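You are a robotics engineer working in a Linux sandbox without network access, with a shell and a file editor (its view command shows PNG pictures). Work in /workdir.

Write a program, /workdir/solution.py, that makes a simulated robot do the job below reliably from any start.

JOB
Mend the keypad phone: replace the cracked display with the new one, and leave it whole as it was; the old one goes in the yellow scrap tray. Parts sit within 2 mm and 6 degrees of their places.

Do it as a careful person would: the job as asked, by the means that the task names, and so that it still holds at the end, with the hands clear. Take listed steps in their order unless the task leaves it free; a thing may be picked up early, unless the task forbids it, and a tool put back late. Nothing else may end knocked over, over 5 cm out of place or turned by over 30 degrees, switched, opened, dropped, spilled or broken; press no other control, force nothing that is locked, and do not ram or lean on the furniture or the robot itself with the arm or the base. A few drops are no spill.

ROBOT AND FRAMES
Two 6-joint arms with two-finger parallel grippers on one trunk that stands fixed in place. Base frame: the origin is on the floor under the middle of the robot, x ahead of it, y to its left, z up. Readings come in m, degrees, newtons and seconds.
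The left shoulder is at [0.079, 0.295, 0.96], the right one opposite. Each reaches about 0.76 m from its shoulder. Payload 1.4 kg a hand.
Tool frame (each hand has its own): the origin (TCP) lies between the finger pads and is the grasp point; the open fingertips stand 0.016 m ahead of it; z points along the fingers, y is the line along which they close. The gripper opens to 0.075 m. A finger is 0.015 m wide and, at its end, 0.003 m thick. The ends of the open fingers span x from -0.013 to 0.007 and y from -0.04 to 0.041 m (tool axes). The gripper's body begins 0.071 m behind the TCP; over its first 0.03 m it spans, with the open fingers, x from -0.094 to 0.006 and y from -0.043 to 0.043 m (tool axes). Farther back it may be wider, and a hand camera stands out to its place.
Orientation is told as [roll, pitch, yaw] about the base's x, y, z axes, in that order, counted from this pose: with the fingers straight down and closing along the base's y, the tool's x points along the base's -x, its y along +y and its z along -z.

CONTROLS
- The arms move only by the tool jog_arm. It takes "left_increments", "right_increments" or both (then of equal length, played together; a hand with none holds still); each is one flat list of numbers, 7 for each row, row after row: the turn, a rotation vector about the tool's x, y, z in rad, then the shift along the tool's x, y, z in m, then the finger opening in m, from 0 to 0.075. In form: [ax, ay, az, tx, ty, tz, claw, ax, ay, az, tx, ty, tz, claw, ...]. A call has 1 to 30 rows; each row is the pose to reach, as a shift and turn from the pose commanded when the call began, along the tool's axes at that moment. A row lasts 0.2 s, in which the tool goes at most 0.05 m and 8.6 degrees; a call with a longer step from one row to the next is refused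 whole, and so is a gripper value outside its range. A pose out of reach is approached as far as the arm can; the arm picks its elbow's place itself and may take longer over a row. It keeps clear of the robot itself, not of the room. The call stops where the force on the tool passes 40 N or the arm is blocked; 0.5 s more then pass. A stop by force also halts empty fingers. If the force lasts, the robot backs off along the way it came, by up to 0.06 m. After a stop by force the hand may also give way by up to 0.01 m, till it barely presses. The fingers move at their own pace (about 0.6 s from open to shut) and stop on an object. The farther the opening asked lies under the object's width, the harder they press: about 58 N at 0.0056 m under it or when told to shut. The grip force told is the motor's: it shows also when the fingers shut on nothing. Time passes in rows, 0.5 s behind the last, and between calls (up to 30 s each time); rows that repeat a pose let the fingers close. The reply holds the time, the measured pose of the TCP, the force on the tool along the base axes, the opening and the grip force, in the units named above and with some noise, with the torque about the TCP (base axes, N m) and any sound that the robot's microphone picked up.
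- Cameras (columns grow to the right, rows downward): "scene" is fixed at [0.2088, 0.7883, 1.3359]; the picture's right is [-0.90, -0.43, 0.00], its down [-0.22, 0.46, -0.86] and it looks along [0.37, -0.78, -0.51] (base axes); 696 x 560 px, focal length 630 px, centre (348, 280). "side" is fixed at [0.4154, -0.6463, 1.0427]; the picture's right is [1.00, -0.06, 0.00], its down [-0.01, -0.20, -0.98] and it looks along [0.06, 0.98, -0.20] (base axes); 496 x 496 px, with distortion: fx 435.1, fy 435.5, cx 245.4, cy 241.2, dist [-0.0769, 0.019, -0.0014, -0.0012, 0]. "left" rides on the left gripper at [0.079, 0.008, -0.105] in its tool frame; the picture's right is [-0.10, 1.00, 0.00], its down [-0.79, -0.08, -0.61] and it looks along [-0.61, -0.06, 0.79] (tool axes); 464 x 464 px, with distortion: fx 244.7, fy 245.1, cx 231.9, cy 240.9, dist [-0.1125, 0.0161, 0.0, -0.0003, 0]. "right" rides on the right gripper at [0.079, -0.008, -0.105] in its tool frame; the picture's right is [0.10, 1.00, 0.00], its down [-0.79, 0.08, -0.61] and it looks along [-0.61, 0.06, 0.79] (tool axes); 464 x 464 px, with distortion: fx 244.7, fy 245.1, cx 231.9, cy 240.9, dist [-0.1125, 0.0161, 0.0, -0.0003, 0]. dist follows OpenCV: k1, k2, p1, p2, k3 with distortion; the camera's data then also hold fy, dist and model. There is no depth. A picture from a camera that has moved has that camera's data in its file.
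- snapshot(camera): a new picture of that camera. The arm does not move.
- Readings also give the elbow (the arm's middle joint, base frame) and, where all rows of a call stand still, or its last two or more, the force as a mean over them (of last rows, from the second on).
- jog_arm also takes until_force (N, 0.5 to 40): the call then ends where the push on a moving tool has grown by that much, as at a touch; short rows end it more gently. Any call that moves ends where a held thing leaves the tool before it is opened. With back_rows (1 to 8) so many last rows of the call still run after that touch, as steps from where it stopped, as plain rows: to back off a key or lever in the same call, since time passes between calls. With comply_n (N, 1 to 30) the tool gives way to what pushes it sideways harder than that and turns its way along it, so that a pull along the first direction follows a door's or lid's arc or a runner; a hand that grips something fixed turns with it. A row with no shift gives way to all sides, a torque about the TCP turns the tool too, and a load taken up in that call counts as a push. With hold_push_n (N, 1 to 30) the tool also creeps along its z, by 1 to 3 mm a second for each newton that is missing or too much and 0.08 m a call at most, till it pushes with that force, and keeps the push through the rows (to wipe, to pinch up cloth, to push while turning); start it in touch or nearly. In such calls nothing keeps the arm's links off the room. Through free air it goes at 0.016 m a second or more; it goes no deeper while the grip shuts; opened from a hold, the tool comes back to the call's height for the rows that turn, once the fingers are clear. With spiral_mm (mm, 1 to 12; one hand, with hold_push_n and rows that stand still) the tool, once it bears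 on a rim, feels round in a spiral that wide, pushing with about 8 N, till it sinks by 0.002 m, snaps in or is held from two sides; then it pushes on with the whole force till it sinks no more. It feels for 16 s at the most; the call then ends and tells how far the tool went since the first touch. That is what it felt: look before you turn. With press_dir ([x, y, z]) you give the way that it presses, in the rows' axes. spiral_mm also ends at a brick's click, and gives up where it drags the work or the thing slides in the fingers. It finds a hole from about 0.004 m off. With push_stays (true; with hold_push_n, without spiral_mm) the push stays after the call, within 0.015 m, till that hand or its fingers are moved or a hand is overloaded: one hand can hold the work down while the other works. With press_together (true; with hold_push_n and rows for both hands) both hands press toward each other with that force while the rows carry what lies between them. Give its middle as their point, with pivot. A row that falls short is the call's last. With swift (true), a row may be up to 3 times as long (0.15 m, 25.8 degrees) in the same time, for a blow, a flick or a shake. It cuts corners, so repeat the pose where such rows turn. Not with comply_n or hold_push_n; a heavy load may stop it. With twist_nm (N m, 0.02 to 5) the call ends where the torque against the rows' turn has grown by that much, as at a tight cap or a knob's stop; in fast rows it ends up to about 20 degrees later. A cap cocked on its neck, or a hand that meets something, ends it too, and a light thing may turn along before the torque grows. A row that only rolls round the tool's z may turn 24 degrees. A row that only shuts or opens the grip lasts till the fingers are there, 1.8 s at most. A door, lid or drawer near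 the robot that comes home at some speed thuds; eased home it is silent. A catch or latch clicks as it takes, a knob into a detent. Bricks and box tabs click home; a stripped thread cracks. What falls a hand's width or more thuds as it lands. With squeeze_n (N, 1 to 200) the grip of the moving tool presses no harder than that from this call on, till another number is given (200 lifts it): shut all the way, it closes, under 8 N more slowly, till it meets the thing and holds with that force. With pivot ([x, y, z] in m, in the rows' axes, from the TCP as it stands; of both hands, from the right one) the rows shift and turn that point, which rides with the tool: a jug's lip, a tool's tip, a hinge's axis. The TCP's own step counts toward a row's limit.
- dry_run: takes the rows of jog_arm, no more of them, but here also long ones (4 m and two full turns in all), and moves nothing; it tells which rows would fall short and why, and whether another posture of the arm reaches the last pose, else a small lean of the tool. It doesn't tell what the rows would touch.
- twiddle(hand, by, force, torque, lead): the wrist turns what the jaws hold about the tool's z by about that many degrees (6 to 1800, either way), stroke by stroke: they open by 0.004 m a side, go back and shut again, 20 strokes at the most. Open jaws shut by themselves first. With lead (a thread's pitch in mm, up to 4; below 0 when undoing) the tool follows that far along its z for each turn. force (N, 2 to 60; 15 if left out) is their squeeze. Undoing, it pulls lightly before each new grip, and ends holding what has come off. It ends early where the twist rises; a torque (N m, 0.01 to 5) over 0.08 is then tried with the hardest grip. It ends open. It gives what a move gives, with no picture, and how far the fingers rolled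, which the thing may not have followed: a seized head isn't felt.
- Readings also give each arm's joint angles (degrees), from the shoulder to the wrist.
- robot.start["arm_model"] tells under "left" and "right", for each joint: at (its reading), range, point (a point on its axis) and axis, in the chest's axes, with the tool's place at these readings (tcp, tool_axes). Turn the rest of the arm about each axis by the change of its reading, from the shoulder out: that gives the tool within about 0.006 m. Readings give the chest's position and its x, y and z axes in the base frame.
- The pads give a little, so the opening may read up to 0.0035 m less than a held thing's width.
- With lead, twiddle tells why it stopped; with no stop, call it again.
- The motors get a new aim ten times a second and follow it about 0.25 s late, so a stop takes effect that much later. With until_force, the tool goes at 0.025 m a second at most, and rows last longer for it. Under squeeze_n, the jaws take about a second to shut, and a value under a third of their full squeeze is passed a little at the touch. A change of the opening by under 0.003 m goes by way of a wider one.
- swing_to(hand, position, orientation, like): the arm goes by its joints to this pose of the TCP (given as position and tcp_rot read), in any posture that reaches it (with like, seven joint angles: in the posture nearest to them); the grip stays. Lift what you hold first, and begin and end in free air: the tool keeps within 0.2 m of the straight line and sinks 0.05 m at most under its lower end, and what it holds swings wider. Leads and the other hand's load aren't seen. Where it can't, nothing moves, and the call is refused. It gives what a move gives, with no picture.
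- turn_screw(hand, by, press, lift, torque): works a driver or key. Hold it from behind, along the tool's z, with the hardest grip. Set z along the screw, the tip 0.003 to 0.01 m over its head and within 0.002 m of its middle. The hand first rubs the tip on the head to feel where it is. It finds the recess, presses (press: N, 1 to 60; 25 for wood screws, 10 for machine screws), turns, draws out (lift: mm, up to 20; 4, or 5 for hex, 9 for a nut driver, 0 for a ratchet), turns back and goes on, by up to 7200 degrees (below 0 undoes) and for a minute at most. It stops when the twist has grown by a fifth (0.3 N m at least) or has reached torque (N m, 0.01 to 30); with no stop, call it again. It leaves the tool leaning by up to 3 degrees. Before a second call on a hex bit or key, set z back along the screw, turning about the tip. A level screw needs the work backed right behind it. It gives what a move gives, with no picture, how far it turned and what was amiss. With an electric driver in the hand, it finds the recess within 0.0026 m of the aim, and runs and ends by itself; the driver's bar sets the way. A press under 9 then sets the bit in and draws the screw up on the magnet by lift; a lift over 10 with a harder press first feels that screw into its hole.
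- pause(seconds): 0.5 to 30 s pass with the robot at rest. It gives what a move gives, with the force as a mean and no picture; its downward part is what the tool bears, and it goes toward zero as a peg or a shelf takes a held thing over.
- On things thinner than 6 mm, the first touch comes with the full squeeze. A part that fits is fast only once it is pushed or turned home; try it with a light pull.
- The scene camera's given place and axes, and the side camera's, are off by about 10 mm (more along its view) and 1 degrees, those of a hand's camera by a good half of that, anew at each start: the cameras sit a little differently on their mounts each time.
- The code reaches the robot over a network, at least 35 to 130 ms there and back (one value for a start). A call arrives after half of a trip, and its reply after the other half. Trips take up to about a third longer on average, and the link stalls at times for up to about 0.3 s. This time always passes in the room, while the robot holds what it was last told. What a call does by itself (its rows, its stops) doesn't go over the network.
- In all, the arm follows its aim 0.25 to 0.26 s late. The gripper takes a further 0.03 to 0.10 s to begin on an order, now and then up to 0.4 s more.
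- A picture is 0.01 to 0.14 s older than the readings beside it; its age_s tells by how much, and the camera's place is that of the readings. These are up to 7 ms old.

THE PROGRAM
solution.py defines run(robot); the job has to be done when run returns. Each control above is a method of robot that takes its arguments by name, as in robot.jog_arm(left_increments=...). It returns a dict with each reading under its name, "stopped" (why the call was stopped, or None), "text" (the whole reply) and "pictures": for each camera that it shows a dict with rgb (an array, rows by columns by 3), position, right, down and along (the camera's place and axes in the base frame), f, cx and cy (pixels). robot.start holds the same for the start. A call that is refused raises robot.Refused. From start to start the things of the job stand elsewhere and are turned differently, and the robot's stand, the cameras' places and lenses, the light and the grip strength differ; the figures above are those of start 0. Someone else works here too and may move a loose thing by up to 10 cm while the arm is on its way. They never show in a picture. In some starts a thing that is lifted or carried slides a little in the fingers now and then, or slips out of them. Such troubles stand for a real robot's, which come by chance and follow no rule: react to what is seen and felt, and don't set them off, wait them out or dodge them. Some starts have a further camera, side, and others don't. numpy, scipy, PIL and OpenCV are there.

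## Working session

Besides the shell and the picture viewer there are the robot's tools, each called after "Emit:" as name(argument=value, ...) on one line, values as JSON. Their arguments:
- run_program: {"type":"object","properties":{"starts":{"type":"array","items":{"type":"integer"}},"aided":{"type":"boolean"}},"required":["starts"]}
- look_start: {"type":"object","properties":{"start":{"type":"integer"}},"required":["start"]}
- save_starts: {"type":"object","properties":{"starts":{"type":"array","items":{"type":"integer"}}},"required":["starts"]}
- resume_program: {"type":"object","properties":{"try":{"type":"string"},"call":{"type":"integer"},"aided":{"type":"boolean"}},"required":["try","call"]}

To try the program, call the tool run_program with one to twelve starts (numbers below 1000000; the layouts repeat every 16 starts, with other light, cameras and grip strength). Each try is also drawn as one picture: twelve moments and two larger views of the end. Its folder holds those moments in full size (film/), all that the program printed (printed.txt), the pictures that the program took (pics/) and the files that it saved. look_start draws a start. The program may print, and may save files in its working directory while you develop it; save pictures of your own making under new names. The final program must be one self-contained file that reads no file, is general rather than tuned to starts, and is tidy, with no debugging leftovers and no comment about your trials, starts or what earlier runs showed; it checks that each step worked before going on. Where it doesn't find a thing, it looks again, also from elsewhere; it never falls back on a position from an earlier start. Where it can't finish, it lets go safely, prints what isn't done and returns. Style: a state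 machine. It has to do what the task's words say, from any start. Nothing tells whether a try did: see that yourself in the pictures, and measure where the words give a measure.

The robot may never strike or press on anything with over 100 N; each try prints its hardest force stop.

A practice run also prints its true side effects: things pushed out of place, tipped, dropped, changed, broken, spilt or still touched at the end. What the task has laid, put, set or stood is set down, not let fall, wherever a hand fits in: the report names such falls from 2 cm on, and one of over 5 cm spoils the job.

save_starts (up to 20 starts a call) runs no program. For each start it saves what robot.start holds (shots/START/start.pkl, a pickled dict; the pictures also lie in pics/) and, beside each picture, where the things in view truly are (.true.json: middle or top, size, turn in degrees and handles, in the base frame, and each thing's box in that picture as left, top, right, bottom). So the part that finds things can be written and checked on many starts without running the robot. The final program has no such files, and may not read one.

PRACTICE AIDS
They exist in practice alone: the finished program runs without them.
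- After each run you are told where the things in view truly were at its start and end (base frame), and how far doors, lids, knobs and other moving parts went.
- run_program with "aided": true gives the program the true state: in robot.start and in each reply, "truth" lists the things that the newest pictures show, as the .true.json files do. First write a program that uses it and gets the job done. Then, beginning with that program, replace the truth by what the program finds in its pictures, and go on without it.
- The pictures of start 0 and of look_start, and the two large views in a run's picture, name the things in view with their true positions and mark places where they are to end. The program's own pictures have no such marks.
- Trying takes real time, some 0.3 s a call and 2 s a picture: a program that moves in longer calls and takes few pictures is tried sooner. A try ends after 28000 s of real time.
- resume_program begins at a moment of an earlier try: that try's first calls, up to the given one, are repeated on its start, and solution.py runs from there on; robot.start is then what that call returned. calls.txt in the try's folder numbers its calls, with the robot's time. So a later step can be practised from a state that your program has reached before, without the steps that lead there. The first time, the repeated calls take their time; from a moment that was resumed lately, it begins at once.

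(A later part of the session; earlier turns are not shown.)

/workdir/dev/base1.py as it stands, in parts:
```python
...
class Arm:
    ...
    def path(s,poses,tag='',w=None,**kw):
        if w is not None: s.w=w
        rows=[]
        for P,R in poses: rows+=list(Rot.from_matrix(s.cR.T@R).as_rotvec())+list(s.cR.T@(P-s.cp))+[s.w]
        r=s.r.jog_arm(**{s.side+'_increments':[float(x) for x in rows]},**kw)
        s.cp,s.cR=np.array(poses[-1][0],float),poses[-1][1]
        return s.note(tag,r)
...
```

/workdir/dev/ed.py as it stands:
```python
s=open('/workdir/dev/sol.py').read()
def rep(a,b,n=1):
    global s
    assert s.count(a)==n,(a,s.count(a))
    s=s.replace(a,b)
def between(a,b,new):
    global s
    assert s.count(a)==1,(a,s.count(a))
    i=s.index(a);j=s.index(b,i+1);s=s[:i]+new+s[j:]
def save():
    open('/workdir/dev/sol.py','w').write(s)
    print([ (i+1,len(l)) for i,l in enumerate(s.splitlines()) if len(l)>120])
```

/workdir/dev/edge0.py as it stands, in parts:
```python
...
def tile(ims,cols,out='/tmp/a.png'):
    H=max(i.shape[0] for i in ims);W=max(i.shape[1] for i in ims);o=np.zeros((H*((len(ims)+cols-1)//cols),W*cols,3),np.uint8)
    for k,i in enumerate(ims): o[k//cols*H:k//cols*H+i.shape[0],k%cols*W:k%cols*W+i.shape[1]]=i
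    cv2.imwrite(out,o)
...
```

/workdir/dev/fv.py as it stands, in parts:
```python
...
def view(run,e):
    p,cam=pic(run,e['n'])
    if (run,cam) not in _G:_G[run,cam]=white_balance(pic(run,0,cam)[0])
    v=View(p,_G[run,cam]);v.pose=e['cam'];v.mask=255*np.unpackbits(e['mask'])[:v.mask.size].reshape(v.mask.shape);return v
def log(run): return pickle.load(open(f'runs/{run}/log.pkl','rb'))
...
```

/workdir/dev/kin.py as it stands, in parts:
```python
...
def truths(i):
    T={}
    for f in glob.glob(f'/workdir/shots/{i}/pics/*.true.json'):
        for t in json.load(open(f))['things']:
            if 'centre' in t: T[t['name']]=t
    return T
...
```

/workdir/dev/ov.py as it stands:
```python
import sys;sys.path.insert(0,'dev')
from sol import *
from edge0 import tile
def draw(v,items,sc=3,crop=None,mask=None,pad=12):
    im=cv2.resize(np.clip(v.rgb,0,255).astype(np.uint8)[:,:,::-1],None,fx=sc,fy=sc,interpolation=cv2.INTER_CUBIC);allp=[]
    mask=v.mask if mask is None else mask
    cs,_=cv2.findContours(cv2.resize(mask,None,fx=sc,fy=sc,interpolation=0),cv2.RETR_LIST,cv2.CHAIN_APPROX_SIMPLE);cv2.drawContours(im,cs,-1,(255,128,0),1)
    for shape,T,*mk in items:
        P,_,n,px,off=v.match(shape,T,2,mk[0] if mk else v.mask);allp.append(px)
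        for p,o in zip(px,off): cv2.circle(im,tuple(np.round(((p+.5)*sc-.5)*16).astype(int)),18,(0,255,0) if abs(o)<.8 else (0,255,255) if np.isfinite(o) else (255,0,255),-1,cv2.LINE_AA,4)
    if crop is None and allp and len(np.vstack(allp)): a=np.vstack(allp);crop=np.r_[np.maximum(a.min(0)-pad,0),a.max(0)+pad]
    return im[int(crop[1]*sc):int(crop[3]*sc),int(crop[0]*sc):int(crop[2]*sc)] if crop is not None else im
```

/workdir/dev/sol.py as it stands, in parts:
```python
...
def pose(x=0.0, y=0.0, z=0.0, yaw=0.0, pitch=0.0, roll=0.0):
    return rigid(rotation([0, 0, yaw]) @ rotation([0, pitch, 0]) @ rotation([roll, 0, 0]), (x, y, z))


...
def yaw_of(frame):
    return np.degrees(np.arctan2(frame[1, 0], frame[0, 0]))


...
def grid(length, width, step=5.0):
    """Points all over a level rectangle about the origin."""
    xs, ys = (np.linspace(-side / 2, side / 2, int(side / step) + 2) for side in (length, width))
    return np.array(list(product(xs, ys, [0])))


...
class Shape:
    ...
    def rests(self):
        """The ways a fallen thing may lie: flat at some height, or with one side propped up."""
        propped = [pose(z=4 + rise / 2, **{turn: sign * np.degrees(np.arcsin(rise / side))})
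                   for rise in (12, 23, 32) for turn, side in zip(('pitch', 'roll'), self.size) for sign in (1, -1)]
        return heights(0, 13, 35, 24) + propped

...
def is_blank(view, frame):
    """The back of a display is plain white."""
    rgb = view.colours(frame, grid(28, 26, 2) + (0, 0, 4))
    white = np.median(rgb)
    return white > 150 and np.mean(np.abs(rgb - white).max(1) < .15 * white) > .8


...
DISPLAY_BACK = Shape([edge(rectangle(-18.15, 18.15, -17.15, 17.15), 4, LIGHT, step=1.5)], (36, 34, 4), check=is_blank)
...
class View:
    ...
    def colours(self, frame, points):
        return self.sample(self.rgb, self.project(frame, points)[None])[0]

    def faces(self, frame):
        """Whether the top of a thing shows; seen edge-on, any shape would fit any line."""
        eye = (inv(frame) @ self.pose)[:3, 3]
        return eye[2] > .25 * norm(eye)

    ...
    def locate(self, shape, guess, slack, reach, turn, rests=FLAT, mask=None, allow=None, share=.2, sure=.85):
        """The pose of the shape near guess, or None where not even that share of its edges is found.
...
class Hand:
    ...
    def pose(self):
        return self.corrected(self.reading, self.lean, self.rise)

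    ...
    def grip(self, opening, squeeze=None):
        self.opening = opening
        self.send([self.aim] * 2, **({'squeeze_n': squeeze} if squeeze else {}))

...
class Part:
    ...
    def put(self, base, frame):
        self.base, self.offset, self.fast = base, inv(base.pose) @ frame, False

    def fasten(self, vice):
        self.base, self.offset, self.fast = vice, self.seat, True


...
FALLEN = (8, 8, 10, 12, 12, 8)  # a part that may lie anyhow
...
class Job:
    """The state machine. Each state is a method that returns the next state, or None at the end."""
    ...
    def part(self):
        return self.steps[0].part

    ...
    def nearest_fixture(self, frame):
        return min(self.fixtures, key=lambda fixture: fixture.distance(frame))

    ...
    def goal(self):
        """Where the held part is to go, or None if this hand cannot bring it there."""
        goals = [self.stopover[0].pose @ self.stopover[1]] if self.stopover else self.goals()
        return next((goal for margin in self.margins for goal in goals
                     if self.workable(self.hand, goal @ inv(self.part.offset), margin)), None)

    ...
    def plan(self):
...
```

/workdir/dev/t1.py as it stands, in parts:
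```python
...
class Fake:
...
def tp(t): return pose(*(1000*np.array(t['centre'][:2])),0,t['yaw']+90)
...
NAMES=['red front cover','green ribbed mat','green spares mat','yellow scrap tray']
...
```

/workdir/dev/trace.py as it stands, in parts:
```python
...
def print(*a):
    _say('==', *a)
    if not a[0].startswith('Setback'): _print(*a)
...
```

```bash
cd /workdir && sed -n 860,1300p dev/sol.py
```

```text
            if seen is not None:
                fixture.pose = hand.level(view, seen)
                return view, fixture
        return view, None

    def see_held(self, view, part):
        seen = view.locate(part.shape, part.pose, HELD, 15, 4, heights(0, -3, 3))
        if seen is not None:
            part.put(self.hand, seen)

    def see_part(self, view, slack=LYING, reach=6, turn=4, rests=FLAT):
        """Find the part that is in turn. One that is fast in the phone is best told by the vice."""
        part = self.part
        seen = view.locate(part.shape, part.pose, slack, reach, turn, rests, view.without(self.loose_parts()))
        if seen is not None and not (part.fast and np.abs(apply(seen - part.pose, part.shape.corners)).max() < 4):
            part.put(self.nearest_fixture(seen), seen)
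        return seen is not None

    def see_lost(self, view, centre):
        """Find the part anywhere round centre, however it lies."""
        part, mask = self.part, view.without(self.loose_parts())
        for shape in part.sides:
            seen = view.locate(shape, centre, FALLEN, 120, 180, shape.rests(), mask, self.may_lie, share=.7)
            if seen is not None:
                part.shape = shape
                part.put(self.nearest_fixture(seen), seen)
                return True
        return False

    def may_lie(self, frame):
        """Whether the part would rest on something, and short of the leaflet with its pictures of the parts."""
        gap = self.gap(apply(frame, grid(*self.part.shape.size[:2] - 8)))
        return -9 < gap < 6 and frame[0, 3] < self.extent()[1] + 20

    def seat_error(self):
        return untwist(inv(self.vice.pose @ self.part.seat) @ self.part.pose)

    def grip_error(self):
        return (inv(self.part.pose) @ self.hand.pose - self.grip)[:3, 3]

    def arrived(self):
        """Whether the part lies where this step wants it; in the phone, its catch must have snapped and held."""
        fixture, place = self.steps[0].fixture, self.part.pose
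        if fixture is self.vice:
            return self.link.catches > 0 and (np.abs(self.seat_error()) < (2, 2, 3.5, 4, 4, 4)).all()
        if fixture is self.mat:
            return apart(place, self.goals()[0]) < 15
        inside = np.abs((inv(fixture.pose) @ place)[:2, 3]) < fixture.shape.size[:2] / 2 - 15
        return inside.all() and place[2, 3] < 15

    # ---- moving

    def clearance(self, frame):
        return HIGH if self.vice.pose is None or self.vice.distance(frame) < 45 else LOW

    def above(self, frame):
        return raised(frame, max(22, self.clearance(frame) - frame[2, 3]))

    def travel(self, goal):
        """Rise clear, then go to goal on a low way that passes over everything."""
        hand = self.hand
        lack = self.clearance(hand.pose) - hand.pose[2, 3]
        if lack > 6:
            hand.move(raised(hand.pose, lack))
        hand.follow([raised(p, max(0, self.clearance(p) - p[2, 3])) for p in line(hand.pose, goal, 22)])

    def withdraw(self):
        hand = self.hand
        if apart(hand.pose, hand.home) > 30:
            hand.move(raised(hand.pose, max(0, HIGH - hand.pose[2, 3])))
            self.travel(hand.home)

    def use(self, hand):
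        if hand is not self.hand:
            self.withdraw()
            self.hand = hand

    def release(self):
        """Note that the hand no longer bears its part."""
        part, self.hand.holding = self.hand.holding, None
        part.put(self.nearest_fixture(part.pose), part.pose)

    def let_go(self):
        """Open while the hand still pushes, since the least pull may undo a catch."""
        hand, part = self.hand, self.hand.holding
        self.release()
        hand.grip(part.hold.leaving)
        hand.anchor_aim()
        hand.move(self.above(hand.pose), 5)

    # ---- planning

    def perches(self):
        """The part's place on the ribbed mat, if it has one."""
        ribs = {self.frame: pose(0, RIBS[1].y, 13.6), self.cover: pose(0, RIBS[2].y, 10.5)}
        return [self.mat.pose @ ribs[self.part]] if self.part in ribs else []

    def goals(self):
        """The poses in which the part may end this step. In the tray its nose is up where the reach calls for it."""
        fixture = self.steps[0].fixture
        if fixture is self.tray:
            return [rigid(hand.bearing(fixture.pose), fixture.pose[:3, 3])
                    @ pose(-12, 0, 6 + 18 * np.sin(np.radians(pitch)), 0, -pitch)
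                    for pitch, hand in product(range(0, 37, 4), self.hands)]
        return self.perches() if fixture is self.mat else [fixture.pose @ self.part.seat]

    def free_places(self):
        """Poses on flat ground, among the things on the bench, with room for the part and the fingers."""
        room, front = grid(*self.part.shape.size[:2] + (36, 44)), self.extent()[0] + self.part.shape.radius
        middle = (self.part.pose + self.steps[0].fixture.pose) / 2
        spots = [self.vice.pose @ pose(x, y) for x in range(-160, 21, 20) for y in range(-330, 331, 30)]
        spots = sorted((spot for spot in spots if spot[0, 3] > front), key=lambda spot: apart(spot, middle))
        places = self.perches()
        for yaw in (0, 50, -50, 90, -90):
            turned = (spot @ pose(yaw=yaw) for spot in spots)
            places += islice((place for place in turned if self.gap(apply(place, room)) > -3), 20)
        return places

    def drawback(self, hold):
        """Grows with how far the fingers would run into things, and with the hold's misses so far."""
        tips = fingers(hold.coming).edges[:, :3]
        clash = -self.gap(apply(self.part.pose @ grip_pose(hold), tips))
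        return max(clash, 0) + .4 * self.misses.count(hold) + 2 * self.part.holds.index(hold)

    def workable(self, hand, frame, margin):
        return hand.reaches(frame, margin) and hand.reaches(self.above(frame), margin)

    def fitting(self, choices, places, margin):
        """Those grips that work with the part at one of the places."""
        return (c for c in choices if any(self.workable(c.hand, place @ c.grip, margin) for place in places))

    def choices(self, hold):
        hands = sorted(self.hands, key=lambda hand: hand is not self.hand)
        return [Choice(tilt, hand, grip_pose(hold, tilt, turn)) for tilt, hand, turn in product(TILTS, hands, (0, 180))]

    def choose_way(self, hold, margin):
        """The least tilted grip for the whole way, else the best one to a stopover, and that place."""
        part, goals = self.part, self.goals()
        takes = list(self.fitting(self.choices(hold), [part.pose], margin))
        if hold is part.holds[0] or self.steps[0].fixture is not self.vice:
            for choice in self.fitting(takes, goals, margin):
                return choice, None
        gives, ways = list(self.fitting(self.choices(part.holds[0]), goals, margin)), []
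        for place in self.free_places() if takes and gives else ():
            first, second = (next(self.fitting(some, [place], margin), None) for some in (takes, gives))
            if first and second:
                ways.append((abs(first.tilt) + abs(second.tilt), first, place))
        return min(ways, key=lambda way: way[0])[1:] if ways else None

    def stop_at(self, place):
        fixture = None if place is None else self.nearest_fixture(place)
        self.stopover = fixture and (fixture, inv(fixture.pose) @ place)

    def goal(self):
        """Where the held part is to go, or None if this hand cannot bring it there."""
        goals = [self.stopover[0].pose @ self.stopover[1]] if self.stopover else self.goals()
        return next((goal for margin in self.margins for goal in goals
                     if self.workable(self.hand, goal @ inv(self.part.offset), margin)), None)

    # ---- states

    def survey(self):
        pictures = self.link.robot.start['pictures']
        views = [hand.view(pictures[hand.side]) for hand in self.hands]
        views.append(View(pictures['scene'], self.link.gains['scene']))
        for hand in self.hands:
            hand.anchor_aim()
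        self.hand = self.hands[1]
        self.use(self.hands[0])
        missing = [f for f in self.fixtures if not any(self.spot(view, f) for view in views)]
        for view in self.wide_views() if missing else ():
            missing = [f for f in missing if not self.spot(view, f)]
            if not missing:
                break
        if missing:
            print('Not found:', ', '.join(f.name for f in missing))
            return self.finish
        self.vice.shape = VICE
        for part in (self.cover, self.frame, self.old):
            part.fasten(self.vice)
        square = pose(*self.spares.pose[:2, 3], 14, (yaw_of(self.spares.pose) + 45) % 90 - 45)
        self.new.put(self.spares, square)
        return self.plan

    def plan(self):
        part = self.part
        self.tries += 1
        if self.tries > MOST_TRIES:
            return self.finish
        if part is self.new and part.shape is DISPLAY_BACK:
            print(f'The {part.name} lies face down.')
            return self.finish
        holds = part.holds[:1] if part.fast else sorted(part.holds, key=self.drawback)
        for hold, (rank, margin) in product(holds, enumerate(MARGINS)):
            way = self.choose_way(hold, margin)
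            if way:
                (_, hand, self.grip), place = way
                part.hold, self.margins = hold, MARGINS[:rank + 2]
                self.stop_at(place)
                self.use(hand)
                return self.approach
        print(f'No hand reaches the {part.name} and its place.')
        return self.finish

    def approach(self):
        hand, part = self.hand, self.part
        expected = part.pose
        hand.anchor_aim()
        hand.opening = part.hold.coming
        self.travel(raised(self.above(expected @ self.grip), 8))
        if not self.see_part(self.look(widely=True)[0], LYING, 25, 10, heights(0, 5, -5)):
            return self.search
        moved = untwist(inv(expected) @ part.pose)
        if norm(moved[:3]) > 30 or norm(moved[3:]) > 12:
            return self.plan
        return self.grasp if self.workable(hand, part.pose @ self.grip, self.margins[-1]) else self.plan

    def grasp(self):
        hand, part, hold = self.hand, self.part, self.part.hold
        self.misses.append(hold)
        for height in (12, 1.5):
            hand.creep(part.pose @ raised(self.grip, height))
            if not self.see_part(self.look()[0]):
                return self.search
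        if (np.abs(self.grip_error()) > (5, 3.5, 7)).any():
            return self.plan
        for _ in range(4):
            if self.grip_error()[2] > .7:
                hand.nudge(-.65 * self.grip_error()[2])
        hand.relax()
        hand.grip(hold.asked, part.squeeze)
        if (abs(hand.width - hold.width) < 1 and self.see_part(self.look()[0], PINCHED)
                and hold.least < hold.depth + self.grip_error()[2] < hold.most):
            self.misses.clear()
            return self.lift
        hand.grip(hold.coming)
        return self.plan

    def lift(self):
        """Draw the part straight up, out of its catches if it has any."""
        hand, part = self.hand, self.part
        start, stride = hand.pose, 2 if part.fast else 3
        part.put(hand, part.pose)
        hand.holding = part
        hand.move(raised(start, 24), stride)
        for _ in range(4):
            if hand.pose[2, 3] > start[2, 3] + 10:
                return self.carry
            hand.nudge(10)
        self.let_go()
        return self.plan

    def carry(self):
        hand, part, fixture = self.hand, self.part, self.steps[0].fixture
        for _ in range(4):
            goal = self.goal()
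            if goal is None:
                break
            self.travel(self.above(goal @ inv(part.offset)))
            view, found = self.look(widely=True)
            if self.stopover:
                return self.set_down
            if found is not fixture:
                if not (self.spot(view, fixture) or any(self.spot(v, fixture) for v in self.wide_views())):
                    break
            elif self.goal() is not None and apart(self.goal(), part.pose) < 20:
                return self.seat if fixture is self.vice else self.set_down
        self.tries += 1
        self.stop_at(next((place for margin in self.margins for place in self.free_places()
                           if self.workable(hand, place @ inv(part.offset), margin)), None))
        return self.carry if self.stopover and self.tries < MOST_TRIES else self.finish

    def set_down(self):
        hand, part, fixture = self.hand, self.part, self.steps[0].fixture
        for height in (12, 0):
            goal = self.goal()
            if goal is None:
                raise Setback(f'the place for the {part.name} is out of reach')
            hand.creep(raised(goal, height) @ inv(part.offset))
            if height and self.look()[1] is not fixture and not self.stopover:
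                raise Setback(f'the {fixture.name} is not where it was')
        hand.touch_down()
        self.let_go()
        return self.inspect

    def seat(self):
        """Bring the part just over its seat, square and centred."""
        hand, part = self.hand, self.part
        lead = np.zeros(2)
        for _ in range(5):
            hand.creep(self.vice.pose @ part.seat @ pose(*lead, part.clear) @ inv(part.offset))
            found = self.look()[1]
            error = self.seat_error()
            if found is self.vice and norm(error[:2]) < 1.4 and abs(error[5]) < 1.5:
                return self.push_home
            lead = np.clip(lead - .4 * error[:2], -2, 2)
            hand.move(raised(hand.pose, part.clear + 16 - error[2]), 4)
        raise Setback(f'the {part.name} does not line up with its seat')

    def push_home(self):
        """Push until the catch snaps. Where it does not, the fingertips may be in the way: grip anew."""
        hand, part = self.hand, self.part
        if self.seat_error()[2] > 5:
            hand.creep(self.vice.pose @ part.seat @ inv(part.offset))
        for force in PUSHES:
            hand.press(force, 2)
            if self.link.catches > 0 or self.seat_error()[2] > 3:
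                break
        if force > PUSHES[0]:
            hand.press(PUSHES[0])
        if self.link.catches <= 0:
            self.look()
            if (np.abs(self.seat_error()) > (1.7, 1.7, 5, 5, 5, 2)).any():
                raise Setback(f'the {part.name} catches on its way down')
        self.let_go()
        return self.inspect

    def inspect(self):
        """Look at the part that was let go."""
        view, _ = self.look(widely=True)
        if not (self.see_part(view, LYING, 20, 15, heights(0, -5))
                or self.see_part(view, FALLEN, 40, 30, heights(0, -8))):
            return self.search
        return self.judge

    def judge(self):
        """Take the part up again unless it is where it belongs."""
        return self.advance if self.arrived() else self.plan

    def advance(self):
        if self.steps[0].fixture is self.vice:
            self.part.fasten(self.vice)
        self.steps.pop(0)
        self.tries, self.link.catches, self.stopover = 0, 0, None
        return self.plan if self.steps else self.finish

    def recover(self):
        """After a setback: go on if the part is still held, else look where it is."""
        if not self.part.base:
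            return self.survey
        if self.hand.holding and self.hand.still_holds():
            return self.carry
        if self.hand.holding:
            self.release()
        return self.search

    def search(self):
        """Look for the part from higher up, from several sides of the place where it was last."""
        part = self.part
        last = pose(*part.pose[:2, 3], 0, yaw_of(part.pose))
        for x, y in ((0, 0), (0, 90), (0, -90), (-90, 0), (80, 0)):
            centre = pose(x, y) @ last
            outlooks = [pose(centre[0, 3] - back, centre[1, 3], 90, 0, -tilt)
                        for back, tilt in ((0, 0), (20, 10), (40, 20), (80, 25), (140, 25))]
            choice = next(((h, o) for o in outlooks for h in (self.hand, *self.hands) if h.reaches(o)), None)
            if choice:
                self.use(choice[0])
                self.travel(choice[1])
                self.hand.grip(75)
                if self.see_lost(self.look(widely=True)[0], centre):
                    return self.judge
        print(f'The {part.name} is not to be found.')
        return self.finish

    def finish(self):
        """Put down what is still held and take the hand away."""
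        if self.hand.holding:
            self.hand.touch_down()
            self.let_go()
        self.withdraw()
        return None


def run(robot):
    Job(robot).run()
```

```bash
cd /workdir && cat dev/s1.py; cat dev/drop.py; cat dev/trace.py; cat dev/mk.sh; cat dev/sum.sh; ls runs | tail -20
```

```text
"""redo logged searches: s1.py RUN call[:SHAPE] ..."""
from fv import *
import time
run=sys.argv[1];L=log(run);ims=[]
F=[];_f=View.fit
def f(self,*a):
    r=_f(self,*a);F.append(r);return r
View.fit=f
for a in sys.argv[2:]:
    n,*nm=a.split(':');e=[e for e in L if e['kind']=='fit' and e['n']==int(n) and e['name'] in('COVER','FRAME','DISPLAY','OLD_DISPLAY','NEW_DISPLAY','DISPLAY_BACK')][-1]
    v=view(run,e);sh=getattr(sol,nm[0] if nm else e['name']);F.clear();t=time.time()
    g=e['guess'];g=pose(*g[:2,3],0,yaw_of(g))
    r=v.locate(sh,g,FALLEN,120,180,sh.rests())
    F.sort(key=lambda s:s.shown-3*s.matched);b=next((s for s in F if s.pose is r),F[0])
    print(a,r is not None,[(s.matched,s.shown,s.even) for s in F[:4]],len(F),b.pose[:3,3],Rotation.from_matrix(b.pose[:3,:3]).as_euler('xyz',degrees=True),round(time.time()-t))
    im=draw(v,[(sh,b.pose)],3 if sh.radius>40 else 5,pad=18).copy();cv2.putText(im,f"{n} {b.matched}/{b.shown}",(4,18),0,.6,(0,0,255),2);ims.append(im)
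tile(ims,3)


# ======== dev: emulated slips
_rng = np.random.default_rng()
_ARM, _DONE = [False], set()
DROP_P = 1.0
_c2 = Link.call
def _c3(self, name, **k):
    key = next((a for a in k if a.endswith('_increments')), None)
    if name == 'jog_arm' and _ARM[0] and len(k[key]) >= 7 * 6:
        _ARM[0] = False
        rows = np.reshape(k[key], (-1, 7)).copy(); n = len(rows); i = int(_rng.integers(0, n))
        rows = np.r_[rows, rows[[-1] * 6]][:i + 6]
        rows[i:i + 2, 6] += .02
        k[key] = rows.ravel().tolist()
        r = dict(_c2(self, name, **k)); r['stopped'] = 'emulated slip, left the tool'
        _say('== DROP row', i, 'of', n)
        return r
    return _c2(self, name, **k)
Link.call = _c3
_carry = Job.carry
def _k(self):
    if len(self.steps) not in _DONE:
        _DONE.add(len(self.steps)); _ARM[0] = _rng.random() < DROP_P
    try: return _carry(self)
    finally: _ARM[0] = False
Job.carry = _k


# ======== dev tracing
import sys as _sys, pickle as _pickle, time as _time
np.set_printoptions(precision=1, suppress=True, linewidth=220)
_LOG, _N, _J = [], [0], []
def _say(*a):
    with open('say.txt', 'a') as f: _print(*a, file=f)
_print = print
def print(*a):
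    _say('==', *a)
    if not a[0].startswith('Setback'): _print(*a)
def _wrap(name):
    f = getattr(Job, name)
    def g(self):
        _say('==', name, self.part.name if self.steps else ''); return f(self)
    setattr(Job, name, g)
for _n in 'survey plan approach grasp lift carry set_down seat push_home inspect advance recover search finish'.split(): _wrap(_n)
def _who():
    f, o = _sys._getframe(2), []
    while f and f.f_code.co_name != 'run':
        if not f.f_code.co_name.startswith(('_', '<')) and f.f_code.co_name not in ('send', 'follow'): o.append(f.f_code.co_name)
        f = f.f_back
    return '.'.join(o[::-1][-2:])
def _six(T): return np.r_[T[:3, 3], Rotation.from_matrix(T[:3, :3]).as_euler('xyz', degrees=True)].round(1)
_call = Link.call
def _c(self, name, **k):
    _N[0] += 1
    try: r = _call(self, name, **k)
    except Exception as e:
        _say(_N[0], 'REFUSED', name, e); raise
    self.last = r
    h = [l for l in r['text'].splitlines() if 'heard' in l or 'out of reach' in l]
    if h or r.get('stopped'): _say('   !!', _N[0], name, h, r.get('stopped'))
    if name == 'swing_to': _say(_N[0], 'swing', np.array(k['position']) * 1000, np.array(k['orientation']), '->', np.array(r[k['hand'] + '_position']) * 1000, r[k['hand'] + '_tcp_rot'], r['time_s'])
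    if r.get('truth'): _LOG.append(dict(kind='truth', n=_N[0], truth=r['truth']))
    return r
Link.call = _c
_send, _follow = Hand.send, Hand.follow
def _f(self, path, fine=False):
    self._goal = path[-1]; self._q0 = self.joints
    _follow(self, path, fine)
def _s(self, aims, **k):
    g = self.__dict__.pop('_goal', None); w = _who()
    try: _send(self, aims, **k)
    finally:
        r = self.link.last
        if self.side + '_wrist_force' in r:
            _say(_N[0], self.side[0], w, 't', r['time_s'], _six(self.pose), '' if g is None else 'err ' + str(_six(inv(levelled(g)) @ self.pose)[:3] - _six(inv(levelled(g)) @ g)[:3]), 'lag', (self.reading - self.aim)[:3, 3], 'F', r[self.side + '_wrist_force'], 'w', round(self.width, 1), 'el', round(self.angles[3]))
            if g is not None: _LOG.append(dict(kind='move', n=_N[0], who=w, side=self.side, q0=self._q0, q=self.joints, qg=self.solve(g, self.joints), qa=self.arm.inverse(self.aim, self.joints), rows=len(aims)))
Hand.send, Hand.follow = _s, _f
_locate, _fit = View.locate, View.fit
_FITS = []
def _ft(self, *a):
    r = _fit(self, *a); _FITS.append(r); return r
def _l(self, shape, guess, slack, reach=0, turn=0, heights=FLAT, mask=None, allow=None, **k):
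    k.update(mask=mask, allow=allow)
    _FITS.clear(); t = _time.time(); r = _locate(self, shape, guess, slack, reach, turn, heights, **k)
    b = next((s for s in _FITS if s.pose is r), None) or max(_FITS, key=lambda s: 3 * s.matched - s.shown)
    name = next((n for n, v in globals().items() if v is shape), 'fingers')
    _say('     ', _N[0], name, 'reach', reach, 'OK' if r is not None else 'FAIL', f'{b.matched}/{b.shown}' + ('' if b.even else ' uneven') + f' x{len(_FITS)}', 'd', _six(inv(guess) @ b.pose), round(_time.time() - t, 1))
    _LOG.append(dict(kind='fit', n=_N[0], name=name, cam=self.pose.copy(), guess=guess, pose=b.pose, ok=r is not None, slack=slack, mask=np.packbits((self.mask if k.get('mask') is None else k['mask']) > 0), matched=b.matched, shown=b.shown))
    return r
View.locate, View.fit = _l, _ft
_se = Job.seat_error
def _e(self):
    r = _se(self); _say('      seat error', r); return r
Job.seat_error = _e
_sp = Job.see_part
def _p(self, *a, **k):
    r = _sp(self, *a, **k)
    if self.grip is not None and r: _say('      hand in part', _six(inv(self.part.pose) @ self.hand.pose), 'grip', _six(self.grip), 'rise', round(self.hand.rise, 1), 'lean', _six(rigid(self.hand.lean, 0))[3:])
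    return r
Job.see_part = _p
_sh = Job.see_held
def _h(self, view, part):
    _sh(self, view, part); _say('      held', _six(inv(part.offset)))
Job.see_held = _h
_sl = Job.see_lost
def _lo(self, *a):
    r = _sl(self, *a); p = self.part
    if r: _say('== FOUND', 'BACK' if p.shape is DISPLAY_BACK else '', p.base.name[:6], _six(p.offset).round().astype(int).tolist())
    return r
Job.see_lost = _lo
_ap = Job.approach
def _a(self):
    p = self.part; _say('      hold', p.holds.index(p.hold), [round(self.drawback(h), 1) for h in p.holds], self.hand.side, _six(self.grip), 'stop', self.stopover and (self.stopover[0].name, _six(self.stopover[1])))
    if p.hold is not p.holds[0]: _say('== ALT')
    return _ap(self)
Job.approach = _a
def run(robot):
    try:
        _J.append(Job(robot)); _J[0].run()
    except Exception:
        import traceback; _say(traceback.format_exc()); raise
    finally:
        _pickle.dump(_LOG, open('log.pkl', 'wb'))
MOST_TRIES = 10
#!/bin/bash
cd /workdir; cat dev/sol.py "$@" > solution.py; python3 -c "import solution"
#!/bin/bash
# one line per run: g grasp, L lift, s seat, P push, <sounds>, setbacks
for r in "$@"; do echo "$(basename $r): $(grep -E '^== |!!|Traceback' $r/say.txt | grep -vE '^== (plan|approach|carry|inspect)' | sed -e 's/== grasp.*/g/' -e 's/== lift \(...\).*/L\1/' -e 's/== seat.*/s/' -e 's/== push_home.*/P/' -e 's/== set_down.*/d/' -e 's/== advance.*/|/' -e 's/== survey.*//' -e '/!!.*stopped in/d' -e 's/Setback: //' -e 's/the arm stopped.*left the tool.*/LOST/' -e '/== recover/d' -e 's/== search.*/SEARCH/' -e 's/== finish.*/END/' -e "s/.*heard: *\([^]]*\)'\] None/<\1>/" -e 's/^== \(.*\)/{\1}/' | tr '\n' ' ')"; done
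029_start1
029_start10
029_start11
029_start12
029_start14
029_start15
029_start3
029_start8
030_start17
030_start18
030_start19
030_start22
030_start23
030_start24
030_start26
030_start27
030_start28
030_start29
030_start30
030_start31
```

```bash
cd /workdir && cat dev/fv.py; cat > /tmp/b.py <<'E'
import sys; sys.path.insert(0,'/workdir/dev')
from fv import *
ims=[]
DISPLAY_BACK.check=None
for run,n in (('030_start22',83),('030_start27',118),('030_start29',75),('030_start27',79),('030_start17',143)):
    L=log(run)
    e=[e for e in L if e['kind']=='fit' and e['n']==int(n) and e['name'] in('COVER','FRAME','DISPLAY','OLD_DISPLAY','NEW_DISPLAY','DISPLAY_BACK')][-1]
    v=view(run,e)
    g=e['guess'];g=pose(*g[:2,3],0,yaw_of(g))
    r=v.locate(DISPLAY_BACK,g,FALLEN,120,180,DISPLAY_BACK.rests())
    if r is None: print(run,n,None); continue
    rgb=v.colours(r,grid(28,26,2)+(0,0,4))
    print(run,n,r[:3,3].round(),np.median(rgb,0).round(),rgb.std(0).round(),np.percentile(rgb.mean(1),[5,25,50,75,95]).round(), v.faces(r), is_blank(v,r))
    ims.append(draw(v,[(DISPLAY_BACK,r)],5,pad=18))
tile(ims,3)
E
cd dev && python3 /tmp/b.py
```

```text
"""overlay logged fits: fv.py RUN call[:NAME] ..."""
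import sys,pickle,json,glob;sys.path.insert(0,'dev')
from ov import *
import sol
sol.DISPLAY=Shape(display_edges(),(36,34,4),contrast=.6)
from PIL import Image
np.set_printoptions(precision=1,suppress=True,linewidth=200)
def pic(run,n,cam=None):
    if n==0: f=f'runs/{run}/pics/000_{cam}.png'
    else:
        calls=[int(l.split()[0]) for l in open(f'runs/{run}/calls.txt') if 'snapshot' in l]
        f=sorted((g for g in glob.glob(f'runs/{run}/pics/*.png') if '/000_' not in g),key=lambda g:int(g.split('/')[-1].split('_')[0]))[calls.index(n)]
    p=json.load(open(f[:-4]+'.json'));p['rgb']=np.array(Image.open(f).convert('RGB'));return p,f[:-4].split('_')[-1]
_G={}
def view(run,e):
    p,cam=pic(run,e['n'])
    if (run,cam) not in _G:_G[run,cam]=white_balance(pic(run,0,cam)[0])
    v=View(p,_G[run,cam]);v.pose=e['cam'];v.mask=255*np.unpackbits(e['mask'])[:v.mask.size].reshape(v.mask.shape);return v
def log(run): return pickle.load(open(f'runs/{run}/log.pkl','rb'))
if __name__=='__main__':
    run=sys.argv[1];L=log(run);ims=[]
    for a in sys.argv[2:]:
        n,*nm=a.split(':');es=[e for e in L if e['kind']=='fit' and e['n']==int(n) and (e['name']==nm[0] if nm else e['name'] in('COVER','FRAME','DISPLAY','OLD_DISPLAY','NEW_DISPLAY','DISPLAY_BACK'))]
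        e=es[-1];v=view(run,e);sh=getattr(sol,e['name']);big=sh.radius>40
        im=draw(v,[(sh,e['pose'])],2 if sh.radius>70 else 3 if big else 5,pad=18).copy();cv2.putText(im,f"{n} {e['matched']}/{e['shown']}",(4,18),0,.6,(0,0,255),2);ims.append(im)
    tile(ims,3)Traceback (most recent call last):
  File "/tmp/b.py", line 6, in <module>
    L=log(run)
  File "/workdir/dev/fv.py", line 19, in log
    def log(run): return pickle.load(open(f'runs/{run}/log.pkl','rb'))
                                     ~~~~^^^^^^^^^^^^^^^^^^^^^^^^^^^^
FileNotFoundError: [Errno 2] No such file or directory: 'runs/030_start22/log.pkl'
```

```bash
cd /workdir && python3 /tmp/b.py
```

```text
030_start22 83 [458. 143.   6.] [252. 262. 300.] [11. 12. 14.] [244. 261. 271. 278. 284.] True False
030_start27 118 [492.  64.   6.] [250. 266. 305.] [ 5.  8. 12.] [252. 272. 274. 276. 277.] True False
030_start29 75 [505. -72.   0.] [220. 228. 260.] [ 8.  9. 10.] [220. 231. 236. 241. 248.] True False
030_start27 79 [550.   6.   3.] [249. 259. 291.] [ 9. 12. 15.] [233. 259. 267. 269. 271.] True True
030_start17 143 [456. 230.  16.] [197. 205. 233.] [29. 32. 40.] [131. 186. 211. 222. 233.] True False
```

View /tmp/a.png

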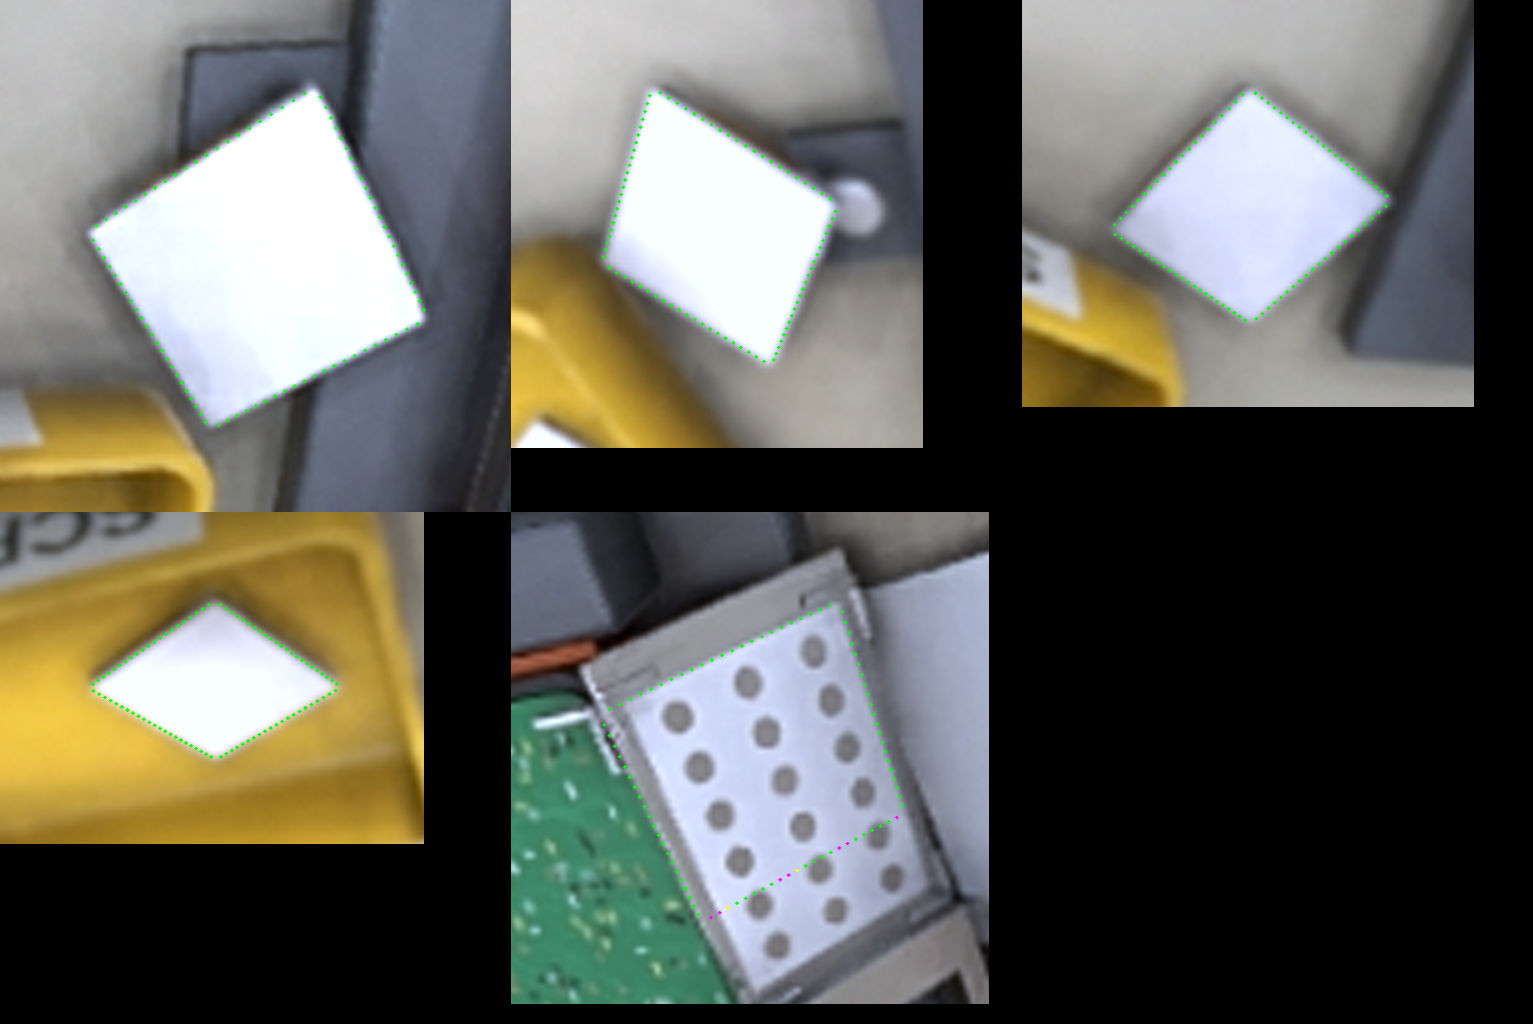

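```bash
cd /workdir && python3 - <<'E'
import sys; sys.path.insert(0,'dev')
from ed import *
rep('''    rgb = view.colours(frame, grid(28, 26, 2) + (0, 0, 4))
    white = np.median(rgb)
    return white > 150 and np.mean(np.abs(rgb - white).max(1) < .15 * white) > .8
''','''    weakest = view.colours(frame, grid(28, 26, 2) + (0, 0, 4)).min(1)
    white = np.median(weakest)
    return white > 160 and np.mean(np.abs(weakest - white) < .12 * white) > .85
''')
save()
E
python3 /tmp/b.py; sed -i 's/^DROP_P = .*/DROP_P = 0.45/' dev/drop.py; dev/mk.sh dev/trace.py dev/drop.py; cat dev/t3.py | head -50
```

```text
[]
030_start22 83 [458. 143.   6.] [252. 262. 300.] [11. 12. 14.] [244. 261. 271. 278. 284.] True True
030_start27 118 [492.  64.   6.] [250. 266. 305.] [ 5.  8. 12.] [252. 272. 274. 276. 277.] True True
030_start29 75 [505. -72.   0.] [220. 228. 260.] [ 8.  9. 10.] [220. 231. 236. 241. 248.] True True
030_start27 79 [550.   6.   3.] [249. 259. 291.] [ 9. 12. 15.] [233. 259. 267. 269. 271.] True True
030_start17 143 [456. 230.  16.] [197. 205. 233.] [29. 32. 40.] [131. 186. 211. 222. 233.] True False
"""offline: what the planner chooses in each layout"""
from t1 import *
for i in (range(16) if len(sys.argv)<2 else map(int,sys.argv[1:])):
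    J=Job(Fake(i));T=truths(i);t=time.time()
    for f,n in zip(J.fixtures,NAMES):f.pose=tp(T[n])
    for p in(J.cover,J.frame,J.old):p.fasten(J.vice)
    J.new.put(J.spares,J.spares.pose@pose(z=14));o=[]
    while J.steps:
        g=J.steps[0].goals();w=J.choose_way(AMPLE);tag=''
        if not w:w=J.choose_way(FAIR);tag='!'
        c,pl=w;J.stop_at(pl);J.hand=c.hand
        J.part.base,J.part.offset=c.hand,inv(c.grip);G=J.goal()
        tag+=f'{c.hand.side[0]}{c.tilt}'+('T' if c.grip[0,0]<0 else '')+(f'>{G[:2,3].round()}{yaw_of(G):.0f}' if J.stopover is not None else f'/{lean_of(G@c.grip):.0f}' if J.steps[0].fixture is J.tray else '')
        o.append(tag);J.part.put(J.nearest_fixture(G),G)
        if J.stopover is None:J.steps.pop(0)
    print(i,*[f.pose[:2,3].round() for f in J.fixtures],*o,round(time.time()-t,1))
```

```bash
cd /workdir && cat > dev/t3.py <<'E'
"""offline: what the planner chooses in each layout"""
from t1 import *
for i in (range(16) if len(sys.argv)<2 else map(int,sys.argv[1:])):
    J=Job(Fake(i));T=truths(i);t=time.time()
    for f,n in zip(J.fixtures,NAMES):f.pose=tp(T[n])
    for p in(J.cover,J.frame,J.old):p.fasten(J.vice)
    J.new.put(J.spares,J.spares.pose@pose(z=14));o=[]
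    J.use=lambda h:setattr(J,'hand',h)
    while J.steps:
        J.tries=0
        s=J.plan()
        if s!=J.approach: o.append('FAIL');break
        tag='!'*(len(J.margins)-2)+('A' if J.part.hold is not J.part.holds[0] else '')
        tilt=np.degrees(np.arccos(J.grip[2,2]))
        J.part.base,J.part.offset,J.part.fast=J.hand,inv(J.grip),False;G=J.goal()
        tag+=f'{J.hand.side[0]}{tilt:.0f}'+('T' if J.grip[0,0]<0 else '')+(f'>{G[:2,3].round()}{yaw_of(G):.0f}' if J.stopover is not None else f'/{np.degrees(np.arccos((G@J.grip)[2,2])):.0f}' if J.steps[0].fixture is J.tray else '')
        o.append(tag);J.part.put(J.nearest_fixture(G),G)
        if J.stopover is None:J.steps.pop(0)
        if len(o)>12:break
    print(i,*[f.pose[:2,3].round() for f in J.fixtures],*o,round(time.time()-t,1))
E
python3 dev/t3.py
```

```text
0 [540. 200.] [548. 462.] [448. -20.] [586. -29.] l24 l20 l16>[420.  50.]-50 r0/28 l16 l20 l24 47.6
1 [490. 200.] [435. 454.] [380.  77.] [542.  30.] l0 l4 l4/20 l4 l4 l0 8.6
2 [390. 100.] [352. 355.] [263. -47.] [440. -85.] l0 l0 l0/20 l0 l0 l0 6.9
3 [440. 200.] [383. 407.] [350. -22.] [492. -28.] l0 l0 l0/20 l0 l0 l0 7.7
4 [490.  50.] [434. 280.] [ 405. -107.] [ 525. -112.] l12 l16 l16>[430. -40.]0 r0/8 l24 l16 l12 37.1
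5 [490. 100.] [548. 363.] [391. -59.] [ 594. -131.] l20 l16 l12>[390.  10.]0 r0/24 l12 l16 l20 42.9
6 [440. 200.] [408. 418.] [379.  60.] [522.  74.] l0 l0 l0/12 l0 l0 l0 7.3
7 [440. 150.] [375. 364.] [377. -47.] [521. -23.] l0 l0 l0/24 l4 l0 l0 7.8
8 [390. 200.] [453. 461.] [319.  59.] [497. -21.] l4 l0 l0/20 l0 l0 l4 7.8
9 [490. 150.] [429. 339.] [360.   6.] [574. -79.] l0 l4 l8>[410. -30.]50 r0/24 l8 l4 l0 43.2
10 [490. 150.] [467. 365.] [366. -17.] [548. -28.] l0 l4 l8/28 l8 l4 l0 7.5
11 [490. 150.] [475. 381.] [404. -21.] [551.  -5.] l4 l8 l8/28 l8 l8 l4 7.5
12 [440. 150.] [357. 392.] [302.  54.] [497. -31.] l0 l0 l0/20 l0 l0 l0 6.2
13 [440.   0.] [451. 238.] [ 363. -222.] [ 550. -152.] l8 l12 r12/12 r12 l12 l8 7.1
14 [490. 200.] [468. 439.] [394.  29.] [536.  33.] l0 l4 l4/20 l4 l4 l0 6.7
15 [390. 100.] [412. 331.] [270. -30.] [447. -47.] l0 l0 l0/12 l0 l0 l0 5.5
```

Emit:
run_program(starts=[32,33,34,35,37,38])

```text
start 32: the program ran to its end; ended at 830 s after 373 calls; force stops 0; side effects: none; picture: runs/031_start32/film.png
truly, at the start (base frame, m): rubber keypad middle [0.518, 0.2, 0.78], turned -90.0 degrees; new display middle [0.448, -0.02, 0.756], turned -63.0 degrees; red front cover middle [0.54, 0.2, 0.777], turned -90.0 degrees; cracked display middle [0.566, 0.2, 0.777], turned -90.0 degrees; yellow scrap tray top [0.586, -0.029, 0.744], turned -81.0 degrees; green spares mat middle [0.448, -0.02, 0.747], turned -63.0 degrees; yellow scrap tray middle [0.586, -0.029, 0.754], turned -81.0 degrees; green ribbed mat middle [0.548, 0.462, 0.749], turned -89.0 degrees
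truly, at the end (base frame, m): rubber keypad middle [0.518, 0.2, 0.78], turned -90.0 degrees; new display middle [0.566, 0.2, 0.777], turned -90.0 degrees; steel display frame middle [0.54, 0.2, 0.777], turned -90.0 degrees; red front cover middle [0.54, 0.2, 0.777], turned -90.0 degrees; cracked display middle [0.574, -0.037, 0.746], turned -63.0 degrees; yellow scrap tray top [0.584, -0.03, 0.744], turned -81.0 degrees; green ribbed mat middle [0.548, 0.462, 0.749], turned -89.0 degrees; green spares mat middle [0.448, -0.02, 0.747], turned -63.0 degrees

start 33: the program ran to its end; ended at 328 s after 203 calls; force stops 0; side effects: none; picture: runs/031_start33/film.png
truly, at the start (base frame, m): rubber keypad middle [0.468, 0.2, 0.78], turned -90.0 degrees; new display middle [0.38, 0.077, 0.756], turned -109.0 degrees; steel display frame middle [0.49, 0.2, 0.777], turned -90.0 degrees; red front cover middle [0.49, 0.2, 0.777], turned -90.0 degrees; cracked display middle [0.516, 0.2, 0.777], turned -90.0 degrees; yellow scrap tray top [0.542, 0.03, 0.744], turned -105.0 degrees; green spares mat middle [0.38, 0.077, 0.747], turned -109.0 degrees; green ribbed mat middle [0.435, 0.454, 0.749], turned -104.0 degrees; yellow scrap tray middle [0.542, 0.03, 0.754], turned -105.0 degrees
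truly, at the end (base frame, m): rubber keypad middle [0.468, 0.2, 0.78], turned -90.0 degrees; new display middle [0.516, 0.2, 0.777], turned -90.0 degrees; steel display frame middle [0.49, 0.2, 0.777], turned -90.0 degrees; red front cover middle [0.49, 0.2, 0.777], turned -90.0 degrees; cracked display middle [0.533, 0.036, 0.746], turned -121.0 degrees; yellow scrap tray top [0.541, 0.03, 0.744], turned -105.0 degrees; green ribbed mat middle [0.435, 0.454, 0.749], turned -104.0 degrees; green spares mat middle [0.38, 0.077, 0.747], turned -109.0 degrees

start 34: the program ran to its end; ended at 218 s after 137 calls; force stops 0; side effects: none; picture: runs/031_start34/film.png
truly, at the start (base frame, m): rubber keypad middle [0.368, 0.1, 0.78], turned -90.0 degrees; new display middle [0.263, -0.047, 0.756], turned -112.0 degrees; red front cover middle [0.39, 0.1, 0.777], turned -90.0 degrees; cracked display middle [0.416, 0.1, 0.777], turned -90.0 degrees; yellow scrap tray top [0.44, -0.085, 0.744], turned -89.0 degrees; green spares mat middle [0.263, -0.047, 0.747], turned -112.0 degrees; green ribbed mat middle [0.352, 0.355, 0.749], turned -115.0 degrees; yellow scrap tray middle [0.44, -0.085, 0.754], turned -89.0 degrees; keypad phone leaflet middle [0.682, 0.116, 0.873], turned -87.0 degrees
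truly, at the end (base frame, m): rubber keypad middle [0.368, 0.1, 0.78], turned -90.0 degrees; new display middle [0.263, -0.047, 0.756], turned -112.0 degrees; steel display frame middle [0.39, 0.1, 0.777], turned -90.0 degrees; red front cover middle [0.405, 0.137, 0.766], turned -80.0 degrees; cracked display middle [0.416, 0.1, 0.777], turned -90.0 degrees; yellow scrap tray top [0.44, -0.085, 0.744], turned -89.0 degrees; green ribbed mat middle [0.352, 0.355, 0.749], turned -115.0 degrees; green spares mat middle [0.263, -0.047, 0.747], turned -112.0 degrees; yellow scrap tray middle [0.44, -0.085, 0.754], turned -89.0 degrees
Not done: the cover is not put in its place on the ribbed mat.
Not done: the display frame is not put in its place on the ribbed mat.
Not done: the cracked display is not put in its place on the scrap tray.
Not done: the new display is not put in its place on the phone.
Not done: the display frame is not put in its place on the phone.
Not done: the cover is not put in its place on the phone.

start 35: the program ran to its end; ended at 415 s after 249 calls; force stops 0; side effects: none; picture: runs/031_start35/film.png
truly, at the start (base frame, m): rubber keypad middle [0.418, 0.2, 0.78], turned -90.0 degrees; new display middle [0.35, -0.022, 0.756], turned -69.0 degrees; steel display frame middle [0.44, 0.2, 0.777], turned -90.0 degrees; red front cover middle [0.44, 0.2, 0.777], turned -90.0 degrees; cracked display middle [0.466, 0.2, 0.777], turned -90.0 degrees; yellow scrap tray top [0.492, -0.028, 0.744], turned -109.0 degrees; green spares mat middle [0.35, -0.022, 0.747], turned -69.0 degrees; green ribbed mat middle [0.383, 0.407, 0.749], turned -78.0 degrees; yellow scrap tray middle [0.492, -0.028, 0.754], turned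 -109.0 degrees
truly, at the end (base frame, m): rubber keypad middle [0.418, 0.2, 0.78], turned -90.0 degrees; new display middle [0.466, 0.2, 0.777], turned -90.0 degrees; steel display frame middle [0.44, 0.2, 0.777], turned -90.0 degrees; red front cover middle [0.44, 0.2, 0.777], turned -90.0 degrees; cracked display middle [0.484, -0.019, 0.746], turned -130.0 degrees; yellow scrap tray top [0.492, -0.028, 0.744], turned -109.0 degrees; green ribbed mat middle [0.382, 0.407, 0.749], turned -78.0 degrees; green spares mat middle [0.35, -0.022, 0.747], turned -69.0 degrees; yellow scrap tray middle [0.492, -0.028, 0.754], turned -109.0 degrees

start 37: the program ran to its end; ended at 597 s after 336 calls; force stops 0; side effects: none; picture: runs/031_start37/film.png
truly, at the start (base frame, m): rubber keypad middle [0.468, 0.1, 0.78], turned -90.0 degrees; new display middle [0.391, -0.059, 0.756], turned -81.0 degrees; steel display frame middle [0.49, 0.1, 0.777], turned -90.0 degrees; red front cover middle [0.49, 0.1, 0.777], turned -90.0 degrees; cracked display middle [0.516, 0.1, 0.777], turned -90.0 degrees; yellow scrap tray top [0.594, -0.131, 0.744], turned -72.0 degrees; green spares mat middle [0.391, -0.059, 0.747], turned -81.0 degrees; yellow scrap tray middle [0.594, -0.131, 0.754], turned -72.0 degrees; green ribbed mat middle [0.548, 0.363, 0.749], turned -104.0 degrees
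truly, at the end (base frame, m): rubber keypad middle [0.468, 0.1, 0.78], turned -90.0 degrees; new display middle [0.516, 0.1, 0.777], turned -90.0 degrees; steel display frame middle [0.49, 0.1, 0.777], turned -90.0 degrees; red front cover middle [0.49, 0.1, 0.777], turned -90.0 degrees; cracked display middle [0.584, -0.135, 0.746], turned -70.0 degrees; yellow scrap tray top [0.593, -0.132, 0.744], turned -72.0 degrees; green ribbed mat middle [0.548, 0.363, 0.749], turned -104.0 degrees; green spares mat middle [0.391, -0.059, 0.747], turned -81.0 degrees; yellow scrap tray middle [0.593, -0.132, 0.754], turned -72.0 degrees

start 38: the program ran to its end; ended at 162 s after 39 calls; force stops 0; side effects: none; picture: runs/031_start38/film.png
truly, at the start (base frame, m): rubber keypad middle [0.418, 0.2, 0.78], turned -90.0 degrees; new display middle [0.379, 0.06, 0.756], turned -56.0 degrees; steel display frame middle [0.44, 0.2, 0.777], turned -90.0 degrees; red front cover middle [0.44, 0.2, 0.777], turned -90.0 degrees; cracked display middle [0.466, 0.2, 0.777], turned -90.0 degrees; yellow scrap tray top [0.522, 0.074, 0.744], turned -92.0 degrees; green spares mat middle [0.379, 0.06, 0.747], turned -56.0 degrees; green ribbed mat middle [0.408, 0.418, 0.749], turned -67.0 degrees; yellow scrap tray middle [0.522, 0.074, 0.754], turned -92.0 degrees
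truly, at the end (base frame, m): rubber keypad middle [0.418, 0.2, 0.78], turned -90.0 degrees; new display middle [0.379, 0.06, 0.756], turned -56.0 degrees; steel display frame middle [0.44, 0.2, 0.777], turned -90.0 degrees; red front cover middle [0.411, 0.346, 0.751], turned -85.0 degrees; cracked display middle [0.466, 0.2, 0.777], turned -90.0 degrees; yellow scrap tray top [0.522, 0.074, 0.744], turned -92.0 degrees; green ribbed mat middle [0.408, 0.418, 0.749], turned -67.0 degrees; green spares mat middle [0.379, 0.06, 0.747], turned -56.0 degrees; yellow scrap tray middle [0.522, 0.074, 0.754], turned -92.0 degrees
The cover is not to be found.
Not done: the cover is not put in its place on the ribbed mat.
Not done: the display frame is not put in its place on the ribbed mat.
Not done: the cracked display is not put in its place on the scrap tray.
Not done: the new display is not put in its place on the phone.
Not done: the display frame is not put in its place on the phone.
Not done: the cover is not put in its place on the phone.
```

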